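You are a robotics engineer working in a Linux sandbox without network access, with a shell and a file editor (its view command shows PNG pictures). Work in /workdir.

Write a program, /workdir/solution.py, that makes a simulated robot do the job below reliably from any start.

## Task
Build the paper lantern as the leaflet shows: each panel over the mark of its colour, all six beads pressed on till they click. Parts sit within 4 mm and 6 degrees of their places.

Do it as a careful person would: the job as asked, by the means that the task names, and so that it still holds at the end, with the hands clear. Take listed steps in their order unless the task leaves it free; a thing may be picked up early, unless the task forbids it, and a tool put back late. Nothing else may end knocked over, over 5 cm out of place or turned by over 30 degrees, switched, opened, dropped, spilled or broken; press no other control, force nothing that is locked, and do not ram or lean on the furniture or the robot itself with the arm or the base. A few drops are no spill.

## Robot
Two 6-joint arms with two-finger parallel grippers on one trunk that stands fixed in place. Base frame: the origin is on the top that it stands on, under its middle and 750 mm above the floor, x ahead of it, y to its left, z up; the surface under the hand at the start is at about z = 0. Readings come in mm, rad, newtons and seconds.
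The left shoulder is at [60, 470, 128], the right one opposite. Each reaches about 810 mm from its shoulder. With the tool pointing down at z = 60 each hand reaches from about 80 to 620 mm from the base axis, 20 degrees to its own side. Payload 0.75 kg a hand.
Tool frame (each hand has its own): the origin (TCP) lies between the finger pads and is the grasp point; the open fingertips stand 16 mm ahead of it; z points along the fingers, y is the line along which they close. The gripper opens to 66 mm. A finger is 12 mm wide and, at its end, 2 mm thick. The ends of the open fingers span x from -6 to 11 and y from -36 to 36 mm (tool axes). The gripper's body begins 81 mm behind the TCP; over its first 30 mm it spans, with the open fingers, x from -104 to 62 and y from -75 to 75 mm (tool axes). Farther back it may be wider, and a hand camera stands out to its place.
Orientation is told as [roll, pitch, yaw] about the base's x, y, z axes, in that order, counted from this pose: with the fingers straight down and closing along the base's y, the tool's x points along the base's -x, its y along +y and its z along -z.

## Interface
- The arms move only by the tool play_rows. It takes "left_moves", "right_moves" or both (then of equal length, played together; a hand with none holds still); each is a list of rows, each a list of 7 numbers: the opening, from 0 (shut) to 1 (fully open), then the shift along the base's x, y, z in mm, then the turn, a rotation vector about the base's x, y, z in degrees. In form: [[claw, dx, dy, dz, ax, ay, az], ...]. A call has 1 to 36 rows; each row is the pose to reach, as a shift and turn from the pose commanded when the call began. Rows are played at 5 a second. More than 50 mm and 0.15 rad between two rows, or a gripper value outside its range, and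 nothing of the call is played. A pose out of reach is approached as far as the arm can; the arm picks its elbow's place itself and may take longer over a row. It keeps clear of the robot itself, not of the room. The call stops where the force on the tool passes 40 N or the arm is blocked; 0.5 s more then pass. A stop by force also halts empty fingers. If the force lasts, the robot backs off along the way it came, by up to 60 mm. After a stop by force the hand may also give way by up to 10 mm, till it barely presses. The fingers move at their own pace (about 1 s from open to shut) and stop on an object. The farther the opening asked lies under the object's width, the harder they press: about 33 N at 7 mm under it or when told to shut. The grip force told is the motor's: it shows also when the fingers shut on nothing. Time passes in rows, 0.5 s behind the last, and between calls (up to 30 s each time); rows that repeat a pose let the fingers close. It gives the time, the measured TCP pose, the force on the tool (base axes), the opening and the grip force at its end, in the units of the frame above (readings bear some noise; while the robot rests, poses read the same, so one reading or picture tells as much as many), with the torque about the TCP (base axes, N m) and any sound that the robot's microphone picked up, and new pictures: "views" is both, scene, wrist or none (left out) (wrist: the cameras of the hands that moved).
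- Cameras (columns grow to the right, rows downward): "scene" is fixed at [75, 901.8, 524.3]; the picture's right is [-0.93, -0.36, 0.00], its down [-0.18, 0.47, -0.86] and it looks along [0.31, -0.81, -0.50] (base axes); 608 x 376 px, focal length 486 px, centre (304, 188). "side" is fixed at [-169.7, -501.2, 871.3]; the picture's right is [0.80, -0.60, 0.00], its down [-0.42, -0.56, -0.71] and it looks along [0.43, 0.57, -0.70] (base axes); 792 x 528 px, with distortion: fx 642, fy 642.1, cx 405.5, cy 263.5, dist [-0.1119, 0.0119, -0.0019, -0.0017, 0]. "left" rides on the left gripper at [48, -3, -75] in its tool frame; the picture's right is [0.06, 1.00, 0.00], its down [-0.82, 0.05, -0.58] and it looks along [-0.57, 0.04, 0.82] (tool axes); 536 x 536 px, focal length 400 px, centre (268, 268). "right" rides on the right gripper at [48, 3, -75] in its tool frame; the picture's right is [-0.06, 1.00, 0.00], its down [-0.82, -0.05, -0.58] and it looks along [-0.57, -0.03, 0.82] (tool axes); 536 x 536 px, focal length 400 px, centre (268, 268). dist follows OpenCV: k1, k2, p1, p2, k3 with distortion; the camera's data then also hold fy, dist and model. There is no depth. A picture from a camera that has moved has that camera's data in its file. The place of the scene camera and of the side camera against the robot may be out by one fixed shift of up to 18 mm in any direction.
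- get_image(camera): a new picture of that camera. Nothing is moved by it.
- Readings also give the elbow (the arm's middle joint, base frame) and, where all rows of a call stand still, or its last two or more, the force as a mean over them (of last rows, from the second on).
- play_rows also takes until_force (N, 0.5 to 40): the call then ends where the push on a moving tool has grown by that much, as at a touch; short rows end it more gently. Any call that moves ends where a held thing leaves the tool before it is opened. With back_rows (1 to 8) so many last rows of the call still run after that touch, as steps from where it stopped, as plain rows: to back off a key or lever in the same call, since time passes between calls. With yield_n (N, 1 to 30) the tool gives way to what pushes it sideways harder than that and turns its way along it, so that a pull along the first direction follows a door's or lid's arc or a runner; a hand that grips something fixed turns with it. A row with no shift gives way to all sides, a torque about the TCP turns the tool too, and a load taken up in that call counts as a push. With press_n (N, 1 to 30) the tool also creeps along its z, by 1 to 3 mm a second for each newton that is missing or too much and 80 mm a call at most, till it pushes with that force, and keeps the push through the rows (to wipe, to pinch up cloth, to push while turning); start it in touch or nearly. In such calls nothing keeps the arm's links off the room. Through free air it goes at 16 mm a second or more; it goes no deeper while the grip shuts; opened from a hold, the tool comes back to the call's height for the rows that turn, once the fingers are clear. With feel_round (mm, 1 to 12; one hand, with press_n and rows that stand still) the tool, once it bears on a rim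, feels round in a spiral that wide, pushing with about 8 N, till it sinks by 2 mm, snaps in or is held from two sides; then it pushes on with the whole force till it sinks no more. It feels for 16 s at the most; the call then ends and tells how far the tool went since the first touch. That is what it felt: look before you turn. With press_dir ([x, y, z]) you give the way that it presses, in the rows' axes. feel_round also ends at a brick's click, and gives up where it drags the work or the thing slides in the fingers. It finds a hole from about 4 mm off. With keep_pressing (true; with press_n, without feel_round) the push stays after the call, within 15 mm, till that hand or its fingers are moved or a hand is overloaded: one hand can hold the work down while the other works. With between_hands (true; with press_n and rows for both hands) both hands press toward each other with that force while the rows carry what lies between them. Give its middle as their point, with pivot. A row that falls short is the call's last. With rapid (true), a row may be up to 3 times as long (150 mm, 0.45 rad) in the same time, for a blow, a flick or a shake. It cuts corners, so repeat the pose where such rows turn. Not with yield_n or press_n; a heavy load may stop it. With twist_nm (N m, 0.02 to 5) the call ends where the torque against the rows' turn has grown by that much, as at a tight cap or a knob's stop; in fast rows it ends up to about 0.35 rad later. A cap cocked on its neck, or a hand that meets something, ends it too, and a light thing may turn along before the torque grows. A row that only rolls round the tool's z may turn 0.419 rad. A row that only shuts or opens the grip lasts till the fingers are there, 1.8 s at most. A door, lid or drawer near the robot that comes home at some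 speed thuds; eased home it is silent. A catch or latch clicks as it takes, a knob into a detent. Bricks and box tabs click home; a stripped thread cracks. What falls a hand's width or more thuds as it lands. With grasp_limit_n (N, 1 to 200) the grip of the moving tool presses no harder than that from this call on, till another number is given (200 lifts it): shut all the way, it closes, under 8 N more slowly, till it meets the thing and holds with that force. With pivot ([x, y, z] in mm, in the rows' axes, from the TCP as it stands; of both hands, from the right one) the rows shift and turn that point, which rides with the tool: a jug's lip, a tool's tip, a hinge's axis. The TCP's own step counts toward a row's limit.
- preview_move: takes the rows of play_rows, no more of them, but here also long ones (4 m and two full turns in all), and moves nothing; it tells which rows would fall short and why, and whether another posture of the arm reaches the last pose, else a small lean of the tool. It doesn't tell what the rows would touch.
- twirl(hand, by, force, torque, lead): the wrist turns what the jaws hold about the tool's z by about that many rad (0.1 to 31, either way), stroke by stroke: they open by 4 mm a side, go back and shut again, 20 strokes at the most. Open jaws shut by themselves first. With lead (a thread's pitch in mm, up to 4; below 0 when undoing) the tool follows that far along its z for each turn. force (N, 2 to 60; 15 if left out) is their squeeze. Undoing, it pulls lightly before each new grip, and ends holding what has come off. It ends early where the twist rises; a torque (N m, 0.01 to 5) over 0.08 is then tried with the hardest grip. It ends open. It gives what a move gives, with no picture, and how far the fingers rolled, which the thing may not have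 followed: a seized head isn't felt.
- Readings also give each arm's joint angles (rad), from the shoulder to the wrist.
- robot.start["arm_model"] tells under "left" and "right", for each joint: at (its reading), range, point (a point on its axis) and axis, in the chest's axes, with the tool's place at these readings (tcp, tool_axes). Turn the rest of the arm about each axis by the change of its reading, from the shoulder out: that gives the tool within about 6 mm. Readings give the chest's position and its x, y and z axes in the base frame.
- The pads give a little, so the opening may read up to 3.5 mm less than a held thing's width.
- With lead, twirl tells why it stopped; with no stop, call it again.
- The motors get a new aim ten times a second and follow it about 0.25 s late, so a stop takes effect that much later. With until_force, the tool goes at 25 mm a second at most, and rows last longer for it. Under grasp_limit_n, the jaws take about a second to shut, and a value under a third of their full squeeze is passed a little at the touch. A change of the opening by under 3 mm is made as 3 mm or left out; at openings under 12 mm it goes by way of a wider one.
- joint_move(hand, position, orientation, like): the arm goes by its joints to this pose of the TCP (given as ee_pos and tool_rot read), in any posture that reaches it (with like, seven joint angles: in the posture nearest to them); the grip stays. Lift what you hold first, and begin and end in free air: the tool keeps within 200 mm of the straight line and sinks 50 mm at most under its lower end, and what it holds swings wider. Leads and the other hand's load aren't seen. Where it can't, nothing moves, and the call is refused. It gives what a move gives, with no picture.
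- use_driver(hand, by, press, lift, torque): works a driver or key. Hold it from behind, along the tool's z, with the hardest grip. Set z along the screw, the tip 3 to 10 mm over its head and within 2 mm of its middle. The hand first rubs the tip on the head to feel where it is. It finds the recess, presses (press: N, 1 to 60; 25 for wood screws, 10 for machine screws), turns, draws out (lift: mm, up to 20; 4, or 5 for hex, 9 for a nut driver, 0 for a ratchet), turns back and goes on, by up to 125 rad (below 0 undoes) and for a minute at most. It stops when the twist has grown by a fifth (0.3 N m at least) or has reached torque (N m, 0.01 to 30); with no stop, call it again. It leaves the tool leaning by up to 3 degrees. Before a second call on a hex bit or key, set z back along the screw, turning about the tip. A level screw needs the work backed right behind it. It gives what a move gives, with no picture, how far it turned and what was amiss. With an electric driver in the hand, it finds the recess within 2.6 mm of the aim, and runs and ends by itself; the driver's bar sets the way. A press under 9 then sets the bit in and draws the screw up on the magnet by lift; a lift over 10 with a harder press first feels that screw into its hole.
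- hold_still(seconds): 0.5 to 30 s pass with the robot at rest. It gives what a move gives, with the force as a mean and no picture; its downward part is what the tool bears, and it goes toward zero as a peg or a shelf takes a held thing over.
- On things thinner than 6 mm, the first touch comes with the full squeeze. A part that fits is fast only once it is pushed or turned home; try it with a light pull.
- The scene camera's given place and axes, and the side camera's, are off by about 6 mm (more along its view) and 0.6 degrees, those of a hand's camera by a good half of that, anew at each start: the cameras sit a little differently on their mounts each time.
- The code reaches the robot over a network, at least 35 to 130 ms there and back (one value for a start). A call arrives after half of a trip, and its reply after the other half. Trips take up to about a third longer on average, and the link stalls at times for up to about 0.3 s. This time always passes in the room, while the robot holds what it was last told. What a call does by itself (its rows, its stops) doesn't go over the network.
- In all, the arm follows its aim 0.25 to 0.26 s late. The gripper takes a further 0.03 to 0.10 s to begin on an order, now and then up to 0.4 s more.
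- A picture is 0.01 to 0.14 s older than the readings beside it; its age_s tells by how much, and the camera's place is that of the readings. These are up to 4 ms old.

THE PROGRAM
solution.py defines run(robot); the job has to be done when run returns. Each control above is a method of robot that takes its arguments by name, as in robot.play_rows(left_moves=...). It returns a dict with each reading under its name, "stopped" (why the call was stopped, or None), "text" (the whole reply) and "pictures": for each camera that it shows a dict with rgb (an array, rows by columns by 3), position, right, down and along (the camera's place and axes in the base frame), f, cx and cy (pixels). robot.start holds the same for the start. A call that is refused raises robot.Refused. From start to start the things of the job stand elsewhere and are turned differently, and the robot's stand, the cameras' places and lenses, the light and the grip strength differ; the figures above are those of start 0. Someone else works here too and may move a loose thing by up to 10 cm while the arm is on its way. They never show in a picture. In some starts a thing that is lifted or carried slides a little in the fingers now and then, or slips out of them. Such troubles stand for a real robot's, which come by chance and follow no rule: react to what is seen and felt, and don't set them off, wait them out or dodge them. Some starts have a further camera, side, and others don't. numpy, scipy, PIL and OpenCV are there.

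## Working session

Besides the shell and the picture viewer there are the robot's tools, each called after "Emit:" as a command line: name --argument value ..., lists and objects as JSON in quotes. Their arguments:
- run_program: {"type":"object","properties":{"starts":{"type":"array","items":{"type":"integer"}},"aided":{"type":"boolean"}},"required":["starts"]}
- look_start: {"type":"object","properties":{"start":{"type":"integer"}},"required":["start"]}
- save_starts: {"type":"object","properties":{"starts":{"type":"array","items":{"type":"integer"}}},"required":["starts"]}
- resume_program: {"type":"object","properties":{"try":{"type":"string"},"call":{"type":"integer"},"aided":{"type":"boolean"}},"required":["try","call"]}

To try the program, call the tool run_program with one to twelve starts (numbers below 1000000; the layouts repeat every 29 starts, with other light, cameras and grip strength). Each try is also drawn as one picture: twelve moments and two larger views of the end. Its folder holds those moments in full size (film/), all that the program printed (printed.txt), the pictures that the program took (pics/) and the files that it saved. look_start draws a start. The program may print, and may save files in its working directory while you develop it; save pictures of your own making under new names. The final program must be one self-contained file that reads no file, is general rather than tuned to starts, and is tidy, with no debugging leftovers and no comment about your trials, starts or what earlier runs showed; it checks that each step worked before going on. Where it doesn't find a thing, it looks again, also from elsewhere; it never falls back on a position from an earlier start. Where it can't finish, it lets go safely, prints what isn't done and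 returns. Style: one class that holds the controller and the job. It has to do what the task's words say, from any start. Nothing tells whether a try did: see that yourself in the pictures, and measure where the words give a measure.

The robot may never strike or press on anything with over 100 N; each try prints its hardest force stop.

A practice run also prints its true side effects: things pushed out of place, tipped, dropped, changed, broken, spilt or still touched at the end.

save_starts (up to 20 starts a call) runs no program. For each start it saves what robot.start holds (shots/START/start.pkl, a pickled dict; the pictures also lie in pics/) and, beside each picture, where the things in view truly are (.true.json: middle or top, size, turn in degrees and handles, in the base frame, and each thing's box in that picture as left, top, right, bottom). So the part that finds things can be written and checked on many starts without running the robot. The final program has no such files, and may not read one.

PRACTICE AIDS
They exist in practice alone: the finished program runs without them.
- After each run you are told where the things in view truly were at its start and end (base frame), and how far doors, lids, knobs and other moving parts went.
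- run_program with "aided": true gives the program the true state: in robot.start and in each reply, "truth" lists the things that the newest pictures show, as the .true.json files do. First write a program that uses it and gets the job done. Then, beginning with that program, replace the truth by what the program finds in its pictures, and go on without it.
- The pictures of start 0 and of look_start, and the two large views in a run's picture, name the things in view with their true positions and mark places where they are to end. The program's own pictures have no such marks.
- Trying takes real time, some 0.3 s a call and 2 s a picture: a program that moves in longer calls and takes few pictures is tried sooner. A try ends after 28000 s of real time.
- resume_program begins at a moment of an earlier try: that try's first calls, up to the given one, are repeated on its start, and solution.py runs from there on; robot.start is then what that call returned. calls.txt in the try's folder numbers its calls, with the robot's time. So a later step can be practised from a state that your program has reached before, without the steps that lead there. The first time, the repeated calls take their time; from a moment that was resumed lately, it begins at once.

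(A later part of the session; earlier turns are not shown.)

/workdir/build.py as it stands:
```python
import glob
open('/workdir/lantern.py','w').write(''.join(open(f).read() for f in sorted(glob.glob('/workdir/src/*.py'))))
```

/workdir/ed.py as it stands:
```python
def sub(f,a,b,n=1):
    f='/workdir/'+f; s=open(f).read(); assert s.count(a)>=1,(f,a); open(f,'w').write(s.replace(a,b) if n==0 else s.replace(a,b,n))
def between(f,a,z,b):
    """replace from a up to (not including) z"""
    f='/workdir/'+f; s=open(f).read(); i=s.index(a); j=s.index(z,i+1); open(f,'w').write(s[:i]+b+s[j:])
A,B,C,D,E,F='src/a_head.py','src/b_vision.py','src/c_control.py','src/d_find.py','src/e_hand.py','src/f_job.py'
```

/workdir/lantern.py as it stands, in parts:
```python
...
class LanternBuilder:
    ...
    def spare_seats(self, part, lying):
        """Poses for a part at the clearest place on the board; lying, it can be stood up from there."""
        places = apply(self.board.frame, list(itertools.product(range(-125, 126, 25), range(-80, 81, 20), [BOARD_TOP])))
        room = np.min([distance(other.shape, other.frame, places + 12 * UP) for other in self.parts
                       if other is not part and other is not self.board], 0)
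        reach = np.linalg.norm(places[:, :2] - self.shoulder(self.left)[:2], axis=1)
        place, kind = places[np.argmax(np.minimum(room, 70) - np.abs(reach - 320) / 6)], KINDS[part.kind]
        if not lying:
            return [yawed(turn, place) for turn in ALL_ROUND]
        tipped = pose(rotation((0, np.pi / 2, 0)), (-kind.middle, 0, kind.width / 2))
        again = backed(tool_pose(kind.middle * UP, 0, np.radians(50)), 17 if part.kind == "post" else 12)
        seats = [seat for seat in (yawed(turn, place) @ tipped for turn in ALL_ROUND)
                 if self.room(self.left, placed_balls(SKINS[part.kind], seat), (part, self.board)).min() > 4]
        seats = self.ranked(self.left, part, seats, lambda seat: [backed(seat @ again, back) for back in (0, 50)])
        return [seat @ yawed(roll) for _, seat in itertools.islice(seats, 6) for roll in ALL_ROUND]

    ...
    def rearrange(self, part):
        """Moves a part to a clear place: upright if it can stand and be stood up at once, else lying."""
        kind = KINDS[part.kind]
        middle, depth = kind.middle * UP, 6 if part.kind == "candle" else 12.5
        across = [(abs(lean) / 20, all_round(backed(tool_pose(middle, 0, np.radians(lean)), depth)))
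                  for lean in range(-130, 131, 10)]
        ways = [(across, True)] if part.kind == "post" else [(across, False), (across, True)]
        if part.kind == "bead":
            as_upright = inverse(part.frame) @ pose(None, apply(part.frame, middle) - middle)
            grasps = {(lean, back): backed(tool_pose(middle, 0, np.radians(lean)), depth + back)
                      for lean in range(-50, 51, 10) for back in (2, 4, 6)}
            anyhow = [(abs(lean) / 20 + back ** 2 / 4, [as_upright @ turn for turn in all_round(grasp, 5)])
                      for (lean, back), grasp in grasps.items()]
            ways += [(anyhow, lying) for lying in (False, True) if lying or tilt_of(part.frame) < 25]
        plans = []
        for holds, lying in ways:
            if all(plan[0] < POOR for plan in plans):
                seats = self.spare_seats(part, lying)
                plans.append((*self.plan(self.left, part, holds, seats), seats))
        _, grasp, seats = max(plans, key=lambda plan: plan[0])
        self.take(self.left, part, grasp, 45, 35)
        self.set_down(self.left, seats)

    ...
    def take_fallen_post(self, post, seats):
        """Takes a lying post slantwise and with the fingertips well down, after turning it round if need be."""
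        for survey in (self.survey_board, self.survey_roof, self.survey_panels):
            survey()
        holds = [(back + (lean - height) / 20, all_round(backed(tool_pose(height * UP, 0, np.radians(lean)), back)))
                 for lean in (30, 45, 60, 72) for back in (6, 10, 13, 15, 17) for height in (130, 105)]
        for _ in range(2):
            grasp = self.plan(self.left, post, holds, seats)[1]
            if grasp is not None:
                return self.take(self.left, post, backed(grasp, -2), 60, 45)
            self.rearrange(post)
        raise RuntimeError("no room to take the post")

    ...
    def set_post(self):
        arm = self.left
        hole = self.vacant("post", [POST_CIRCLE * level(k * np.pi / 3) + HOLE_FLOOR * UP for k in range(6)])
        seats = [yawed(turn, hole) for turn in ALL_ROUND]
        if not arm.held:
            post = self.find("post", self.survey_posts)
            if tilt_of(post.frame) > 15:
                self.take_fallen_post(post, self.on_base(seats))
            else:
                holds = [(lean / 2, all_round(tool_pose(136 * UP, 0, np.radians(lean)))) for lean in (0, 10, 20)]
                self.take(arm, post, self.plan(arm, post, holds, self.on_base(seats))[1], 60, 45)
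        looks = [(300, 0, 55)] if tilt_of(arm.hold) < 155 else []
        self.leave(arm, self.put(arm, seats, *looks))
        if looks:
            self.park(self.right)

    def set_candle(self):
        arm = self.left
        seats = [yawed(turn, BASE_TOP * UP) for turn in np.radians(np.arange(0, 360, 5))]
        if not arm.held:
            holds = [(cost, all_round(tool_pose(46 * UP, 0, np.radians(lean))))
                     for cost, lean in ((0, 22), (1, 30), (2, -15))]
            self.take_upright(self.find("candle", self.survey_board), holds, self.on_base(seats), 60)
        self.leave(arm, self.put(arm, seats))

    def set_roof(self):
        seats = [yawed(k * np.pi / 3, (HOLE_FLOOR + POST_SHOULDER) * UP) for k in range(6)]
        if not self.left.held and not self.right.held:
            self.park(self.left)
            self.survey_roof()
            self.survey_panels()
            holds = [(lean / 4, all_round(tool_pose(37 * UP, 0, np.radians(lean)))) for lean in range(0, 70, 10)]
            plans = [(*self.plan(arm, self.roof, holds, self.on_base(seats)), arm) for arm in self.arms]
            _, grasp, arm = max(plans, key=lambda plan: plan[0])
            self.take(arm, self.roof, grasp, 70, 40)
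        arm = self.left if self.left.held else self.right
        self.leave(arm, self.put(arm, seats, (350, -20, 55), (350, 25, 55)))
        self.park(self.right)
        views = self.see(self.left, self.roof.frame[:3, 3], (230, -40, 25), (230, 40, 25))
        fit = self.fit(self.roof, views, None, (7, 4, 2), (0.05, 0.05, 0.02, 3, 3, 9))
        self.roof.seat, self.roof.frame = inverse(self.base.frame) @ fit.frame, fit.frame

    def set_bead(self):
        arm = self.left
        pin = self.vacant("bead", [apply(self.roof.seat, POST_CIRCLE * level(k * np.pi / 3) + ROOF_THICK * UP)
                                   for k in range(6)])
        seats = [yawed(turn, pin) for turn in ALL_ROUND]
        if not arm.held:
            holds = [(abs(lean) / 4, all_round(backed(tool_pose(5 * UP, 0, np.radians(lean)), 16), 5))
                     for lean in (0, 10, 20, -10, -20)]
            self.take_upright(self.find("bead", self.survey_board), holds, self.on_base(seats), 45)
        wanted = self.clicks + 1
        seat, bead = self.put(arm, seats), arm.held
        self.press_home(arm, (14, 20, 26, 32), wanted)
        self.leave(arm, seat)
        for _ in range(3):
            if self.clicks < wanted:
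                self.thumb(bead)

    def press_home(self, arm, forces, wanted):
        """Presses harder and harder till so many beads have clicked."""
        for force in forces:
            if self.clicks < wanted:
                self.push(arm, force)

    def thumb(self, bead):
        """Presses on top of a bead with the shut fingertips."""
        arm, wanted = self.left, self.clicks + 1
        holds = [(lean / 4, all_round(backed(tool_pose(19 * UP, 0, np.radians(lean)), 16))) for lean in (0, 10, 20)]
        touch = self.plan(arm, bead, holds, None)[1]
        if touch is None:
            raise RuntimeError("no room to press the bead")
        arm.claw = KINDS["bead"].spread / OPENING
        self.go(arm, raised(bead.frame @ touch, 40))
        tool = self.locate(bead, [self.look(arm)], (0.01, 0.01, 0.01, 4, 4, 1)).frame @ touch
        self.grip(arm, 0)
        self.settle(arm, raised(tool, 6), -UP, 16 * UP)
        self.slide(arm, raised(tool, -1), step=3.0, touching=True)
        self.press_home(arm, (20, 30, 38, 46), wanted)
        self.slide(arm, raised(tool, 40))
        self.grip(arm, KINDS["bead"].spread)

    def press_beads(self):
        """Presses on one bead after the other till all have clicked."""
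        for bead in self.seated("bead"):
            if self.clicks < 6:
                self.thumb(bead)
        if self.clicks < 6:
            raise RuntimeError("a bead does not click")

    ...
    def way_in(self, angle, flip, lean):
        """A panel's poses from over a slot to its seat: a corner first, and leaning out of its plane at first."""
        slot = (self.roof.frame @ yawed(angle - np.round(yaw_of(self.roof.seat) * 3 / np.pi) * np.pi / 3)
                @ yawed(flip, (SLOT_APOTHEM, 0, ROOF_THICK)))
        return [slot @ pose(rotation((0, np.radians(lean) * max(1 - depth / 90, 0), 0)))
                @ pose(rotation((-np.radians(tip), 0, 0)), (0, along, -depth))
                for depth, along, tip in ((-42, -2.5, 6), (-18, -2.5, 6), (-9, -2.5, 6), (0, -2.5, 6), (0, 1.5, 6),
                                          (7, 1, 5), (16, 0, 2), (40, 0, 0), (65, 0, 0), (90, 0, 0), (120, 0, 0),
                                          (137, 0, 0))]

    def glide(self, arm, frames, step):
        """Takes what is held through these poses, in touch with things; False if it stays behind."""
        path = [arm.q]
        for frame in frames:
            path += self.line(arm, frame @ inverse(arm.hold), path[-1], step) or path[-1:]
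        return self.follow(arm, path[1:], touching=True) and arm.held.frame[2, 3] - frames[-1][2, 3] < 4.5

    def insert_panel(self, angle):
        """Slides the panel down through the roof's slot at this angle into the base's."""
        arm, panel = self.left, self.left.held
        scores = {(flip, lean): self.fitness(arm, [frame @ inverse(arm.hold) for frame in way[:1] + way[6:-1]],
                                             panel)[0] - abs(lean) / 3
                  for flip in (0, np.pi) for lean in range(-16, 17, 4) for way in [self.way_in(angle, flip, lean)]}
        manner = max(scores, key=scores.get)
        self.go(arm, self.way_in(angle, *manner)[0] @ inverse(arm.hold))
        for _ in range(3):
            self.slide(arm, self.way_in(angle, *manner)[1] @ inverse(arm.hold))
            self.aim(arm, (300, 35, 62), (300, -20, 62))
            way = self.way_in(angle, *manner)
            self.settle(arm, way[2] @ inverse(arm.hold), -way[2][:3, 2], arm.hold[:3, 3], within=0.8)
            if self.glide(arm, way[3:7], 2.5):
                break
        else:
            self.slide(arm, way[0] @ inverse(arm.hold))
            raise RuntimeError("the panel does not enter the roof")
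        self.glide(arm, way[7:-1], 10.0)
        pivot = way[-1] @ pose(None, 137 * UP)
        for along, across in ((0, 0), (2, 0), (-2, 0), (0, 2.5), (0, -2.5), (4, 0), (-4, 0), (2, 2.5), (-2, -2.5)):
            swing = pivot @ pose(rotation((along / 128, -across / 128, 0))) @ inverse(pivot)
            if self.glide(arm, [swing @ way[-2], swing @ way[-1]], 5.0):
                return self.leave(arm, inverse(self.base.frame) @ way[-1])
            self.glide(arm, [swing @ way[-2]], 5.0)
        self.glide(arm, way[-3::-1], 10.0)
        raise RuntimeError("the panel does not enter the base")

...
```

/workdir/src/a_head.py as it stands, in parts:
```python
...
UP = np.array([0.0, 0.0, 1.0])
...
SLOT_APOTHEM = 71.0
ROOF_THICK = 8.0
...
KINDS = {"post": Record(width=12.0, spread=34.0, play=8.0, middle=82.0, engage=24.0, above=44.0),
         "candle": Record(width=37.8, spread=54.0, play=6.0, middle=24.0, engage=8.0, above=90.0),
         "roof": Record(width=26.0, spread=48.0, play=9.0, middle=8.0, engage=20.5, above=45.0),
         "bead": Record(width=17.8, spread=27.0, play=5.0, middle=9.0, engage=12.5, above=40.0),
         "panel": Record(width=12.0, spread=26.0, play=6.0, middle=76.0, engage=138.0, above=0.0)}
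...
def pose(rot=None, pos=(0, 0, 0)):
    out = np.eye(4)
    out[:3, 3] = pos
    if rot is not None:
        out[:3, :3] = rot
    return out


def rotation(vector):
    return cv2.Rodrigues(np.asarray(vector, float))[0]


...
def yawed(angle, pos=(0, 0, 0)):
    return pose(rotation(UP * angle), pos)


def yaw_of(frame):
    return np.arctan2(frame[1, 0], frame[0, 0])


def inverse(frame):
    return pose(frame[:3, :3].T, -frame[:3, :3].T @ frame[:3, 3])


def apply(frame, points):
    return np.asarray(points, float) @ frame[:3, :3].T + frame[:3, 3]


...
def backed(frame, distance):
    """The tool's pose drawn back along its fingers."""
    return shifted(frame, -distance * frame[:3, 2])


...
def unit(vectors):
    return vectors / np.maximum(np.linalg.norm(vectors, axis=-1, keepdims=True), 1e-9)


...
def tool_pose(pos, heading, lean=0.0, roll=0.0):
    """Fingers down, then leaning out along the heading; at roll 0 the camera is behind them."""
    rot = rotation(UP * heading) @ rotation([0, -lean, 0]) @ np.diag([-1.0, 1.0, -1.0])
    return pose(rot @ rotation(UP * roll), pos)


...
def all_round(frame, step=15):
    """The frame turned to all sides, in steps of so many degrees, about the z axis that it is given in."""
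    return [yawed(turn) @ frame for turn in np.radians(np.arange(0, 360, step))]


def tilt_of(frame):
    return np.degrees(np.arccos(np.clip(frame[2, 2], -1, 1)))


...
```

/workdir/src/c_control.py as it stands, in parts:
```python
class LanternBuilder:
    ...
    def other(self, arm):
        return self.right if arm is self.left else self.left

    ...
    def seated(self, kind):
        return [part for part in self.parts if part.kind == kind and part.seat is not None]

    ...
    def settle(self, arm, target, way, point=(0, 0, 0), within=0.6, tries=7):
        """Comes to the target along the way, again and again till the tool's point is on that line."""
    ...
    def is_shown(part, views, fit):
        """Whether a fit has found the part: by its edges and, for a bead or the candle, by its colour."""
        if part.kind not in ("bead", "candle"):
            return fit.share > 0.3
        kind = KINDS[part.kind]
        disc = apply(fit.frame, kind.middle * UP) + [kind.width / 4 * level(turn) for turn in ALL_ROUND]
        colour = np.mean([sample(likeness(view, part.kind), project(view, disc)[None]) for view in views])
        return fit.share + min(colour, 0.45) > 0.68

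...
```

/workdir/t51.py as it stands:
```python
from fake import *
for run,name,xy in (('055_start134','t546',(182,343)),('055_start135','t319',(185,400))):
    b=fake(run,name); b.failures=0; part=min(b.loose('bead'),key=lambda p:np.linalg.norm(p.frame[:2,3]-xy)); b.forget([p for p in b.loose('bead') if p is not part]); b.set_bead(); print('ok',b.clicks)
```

```bash
cd /workdir; cat > e52.py <<'EOF'
from ed import *
sub(A,'''def tilt_of(frame):''','''def round_grasp(height, lean, depth, off=2.4):
    """The hand on a round part, leaning so many degrees. Its fingertips reach so deep beyond that height on
    the part's axis; their middle lies off the tool's axis."""
    return tool_pose(height * UP, 0, np.radians(lean)) @ pose(None, (-off, 0, depth - 16))


def tilt_of(frame):''')
between(E,'''        kind = KINDS[part.kind]
        middle, depth =''','''        plans = []
''','''        middle, depth = KINDS[part.kind].middle, 10 if part.kind == "candle" else 3.5
        across = [(abs(lean) / 20, all_round(round_grasp(middle, lean, depth))) for lean in range(-130, 131, 10)]
        ways = [(across, True)] if part.kind == "post" else [(across, False), (across, True)]
        if part.kind == "bead":
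            as_upright = inverse(part.frame) @ pose(None, apply(part.frame, middle * UP) - middle * UP)
            anyhow = [(abs(lean) / 20 + cost,
                       [as_upright @ grasp for grasp in all_round(round_grasp(middle, lean, depth, 0), 5)])
                      for lean in range(-50, 51, 10) for cost, depth in ((1, 1.5), (4, -0.5), (9, -2.5))]
            ways += [(anyhow, lying) for lying in (False, True) if lying or tilt_of(part.frame) < 25]
''')
sub(E,'''again = backed(tool_pose(kind.middle * UP, 0, np.radians(50)), 17 if part.kind == "post" else 12)''','''again = round_grasp(kind.middle, 50, -1 if part.kind == "post" else 4)''')
sub(E,'''        holds = [(back + (lean - height) / 20, all_round(backed(tool_pose(height * UP, 0, np.radians(lean)), back)))
                 for lean in (30, 45, 60, 72) for back in (6, 10, 13, 15, 17) for height in (130, 105)]''','''        holds = [(16 - depth + (lean - height) / 20, all_round(round_grasp(height, lean, depth, 0)))
                 for lean in (30, 45, 60, 72) for depth in (10, 6, 3, 1, -1) for height in (130, 105)]''')
sub(F,"all_round(tool_pose(136 * UP, 0, np.radians(lean))))","all_round(round_grasp(136, lean, 16)))")
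sub(F,'''            holds = [(cost, all_round(tool_pose(46 * UP, 0, np.radians(lean))))
                     for cost, lean in ((0, 22), (1, 30), (2, -15))]''','''            holds = [(cost, all_round(round_grasp(46, lean, 16, 0))) for cost, lean in enumerate((22, 30, -15))]''')
sub(F,"all_round(tool_pose(37 * UP, 0, np.radians(lean))))","all_round(round_grasp(37, lean, 16, 0)))")
sub(F,'''            holds = [(abs(lean) / 4, all_round(backed(tool_pose(5 * UP, 0, np.radians(lean)), 16), 5))
                     for lean in (0, 10, 20, -10, -20)]''','''            holds = [(abs(lean) / 4, all_round(round_grasp(5, lean, 0), 5)) for lean in (0, 10, 20, -10, -20)]''')
sub(F,"all_round(backed(tool_pose(19 * UP, 0, np.radians(lean)), 16)))","all_round(round_grasp(19, lean, 0)))")
sub(F,"    def thumb(self, bead):","    def thumb(self, bead, forces):")
sub(F,"self.press_home(arm, (20, 30, 38, 46), wanted)","self.press_home(arm, forces, wanted)")
sub(F,"                self.thumb(bead)\n\n    def press_home","                self.thumb(bead, (20, 30, 38, 46))\n\n    def press_home")
sub(F,'''        for bead in self.seated("bead"):
            if self.clicks < 6:
                self.thumb(bead)''','''        for forces, bead in itertools.product(((22, 32), (38, 46)), self.seated("bead")):
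            if self.clicks < 6:
                self.thumb(bead, forces)''')
between(F,'''        """A panel's poses from over a slot''','''    def glide(''','''        """A panel's poses from over a slot to its seat, leaning out of its plane at first.

        One corner goes in first and is drawn against its end of the slot, which leaves room for the other."""
        slot = (self.roof.frame @ yawed(angle - np.round(yaw_of(self.roof.seat) * 3 / np.pi) * np.pi / 3)
                @ yawed(flip, (SLOT_APOTHEM, 0, ROOF_THICK)))
        return [slot @ pose(rotation((0, np.radians(lean) * max(1 - depth / 90, 0), 0)))
                @ pose(rotation((-np.radians(tip), 0, 0)), (0, along, -depth))
                for depth, along, tip in ((-44, -6, 12), (-24, -6, 12), (-14, -3, 12), (-2, 3, 12), (2.5, 4.5, 4),
                                          (9, 4, 3), (17, 1, 1), (40, 0, 0), (65, 0, 0), (90, 0, 0), (120, 0, 0),
                                          (137, 0, 0))]

''')
sub(F,"self.settle(arm, way[2] @ inverse(arm.hold), -way[2][:3, 2], arm.hold[:3, 3], within=0.8)","self.settle(arm, way[2] @ inverse(arm.hold), unit((way[3] - way[2])[:3, 3]), arm.hold[:3, 3], within=0.8)")
sub(F,"((0, 0), (2, 0), (-2, 0), (0, 2.5), (0, -2.5), (4, 0), (-4, 0), (2, 2.5), (-2, -2.5))","((-1, 0), (-3, 0), (1.5, 0), (-1, 2.5), (-1, -2.5), (-5, 0), (4, 0), (1, 2.5), (-3, -2.5))")
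EOF
python3 e52.py; python3 build.py; python3 t51.py; timeout 550 python3 t8.py 21 23 | grep -v rearr
```

```text
rearranged bead 86 -> 90 cpu 9
rearranged bead 90 -> 0 cpu 4
ok 1
ok 2
== layout 21 6 6
The lantern is built.
rows/5 1246 cpu 107
== layout 23 6 6
The lantern is built.
rows/5 1127 cpu 84
```

```bash
cd /workdir && python3 build.py && ls && cat wrapper.py && wc -l lantern.py
```

```text
__pycache__
aimerr.py
build.py
cal1.py
cal2.py
cal3.py
dev.py
devrun.py
e30.py
e31.py
e32.py
e33.py
e34.py
e35.py
e36.py
e37.py
e38.py
e39.py
e40.py
e41.py
e42.py
e43.py
e44.py
e45.py
e46.py
e47.py
e48.py
e49.py
e50.py
e51.py
e52.py
ed.py
fake.py
lantern.py
lg.sh
o1.txt
o2.txt
pics
runs
shots
solution.py
src
src_v1
src_v2
src_v3
src_v4
src_v5
src_v6
src_v7
start0
t1.py
t10.py
t11.py
t2.py
t20.py
t21.py
t22.py
t23.py
t24.py
t25.py
t26.py
t27.py
t28.py
t29.py
t3.py
t30.py
t31.py
t32.py
t33.py
t34.py
t35.py
t36.py
t37.py
t38.py
t39.py
t4.py
t40.py
t41.py
t42.py
t43.py
t44.py
t45.py
t46.py
t47.py
t48.py
t49.py
t5.py
t50.py
t51.py
t52.py
t53.py
t54.py
t55.py
t56.py
t6.py
t7.py
t8.py
t9.py
tr.py
v
wrapper.py
import sys; sys.path.insert(0,'/workdir')
from devrun import *
def run(robot): main(robot)
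2086 lantern.py
```

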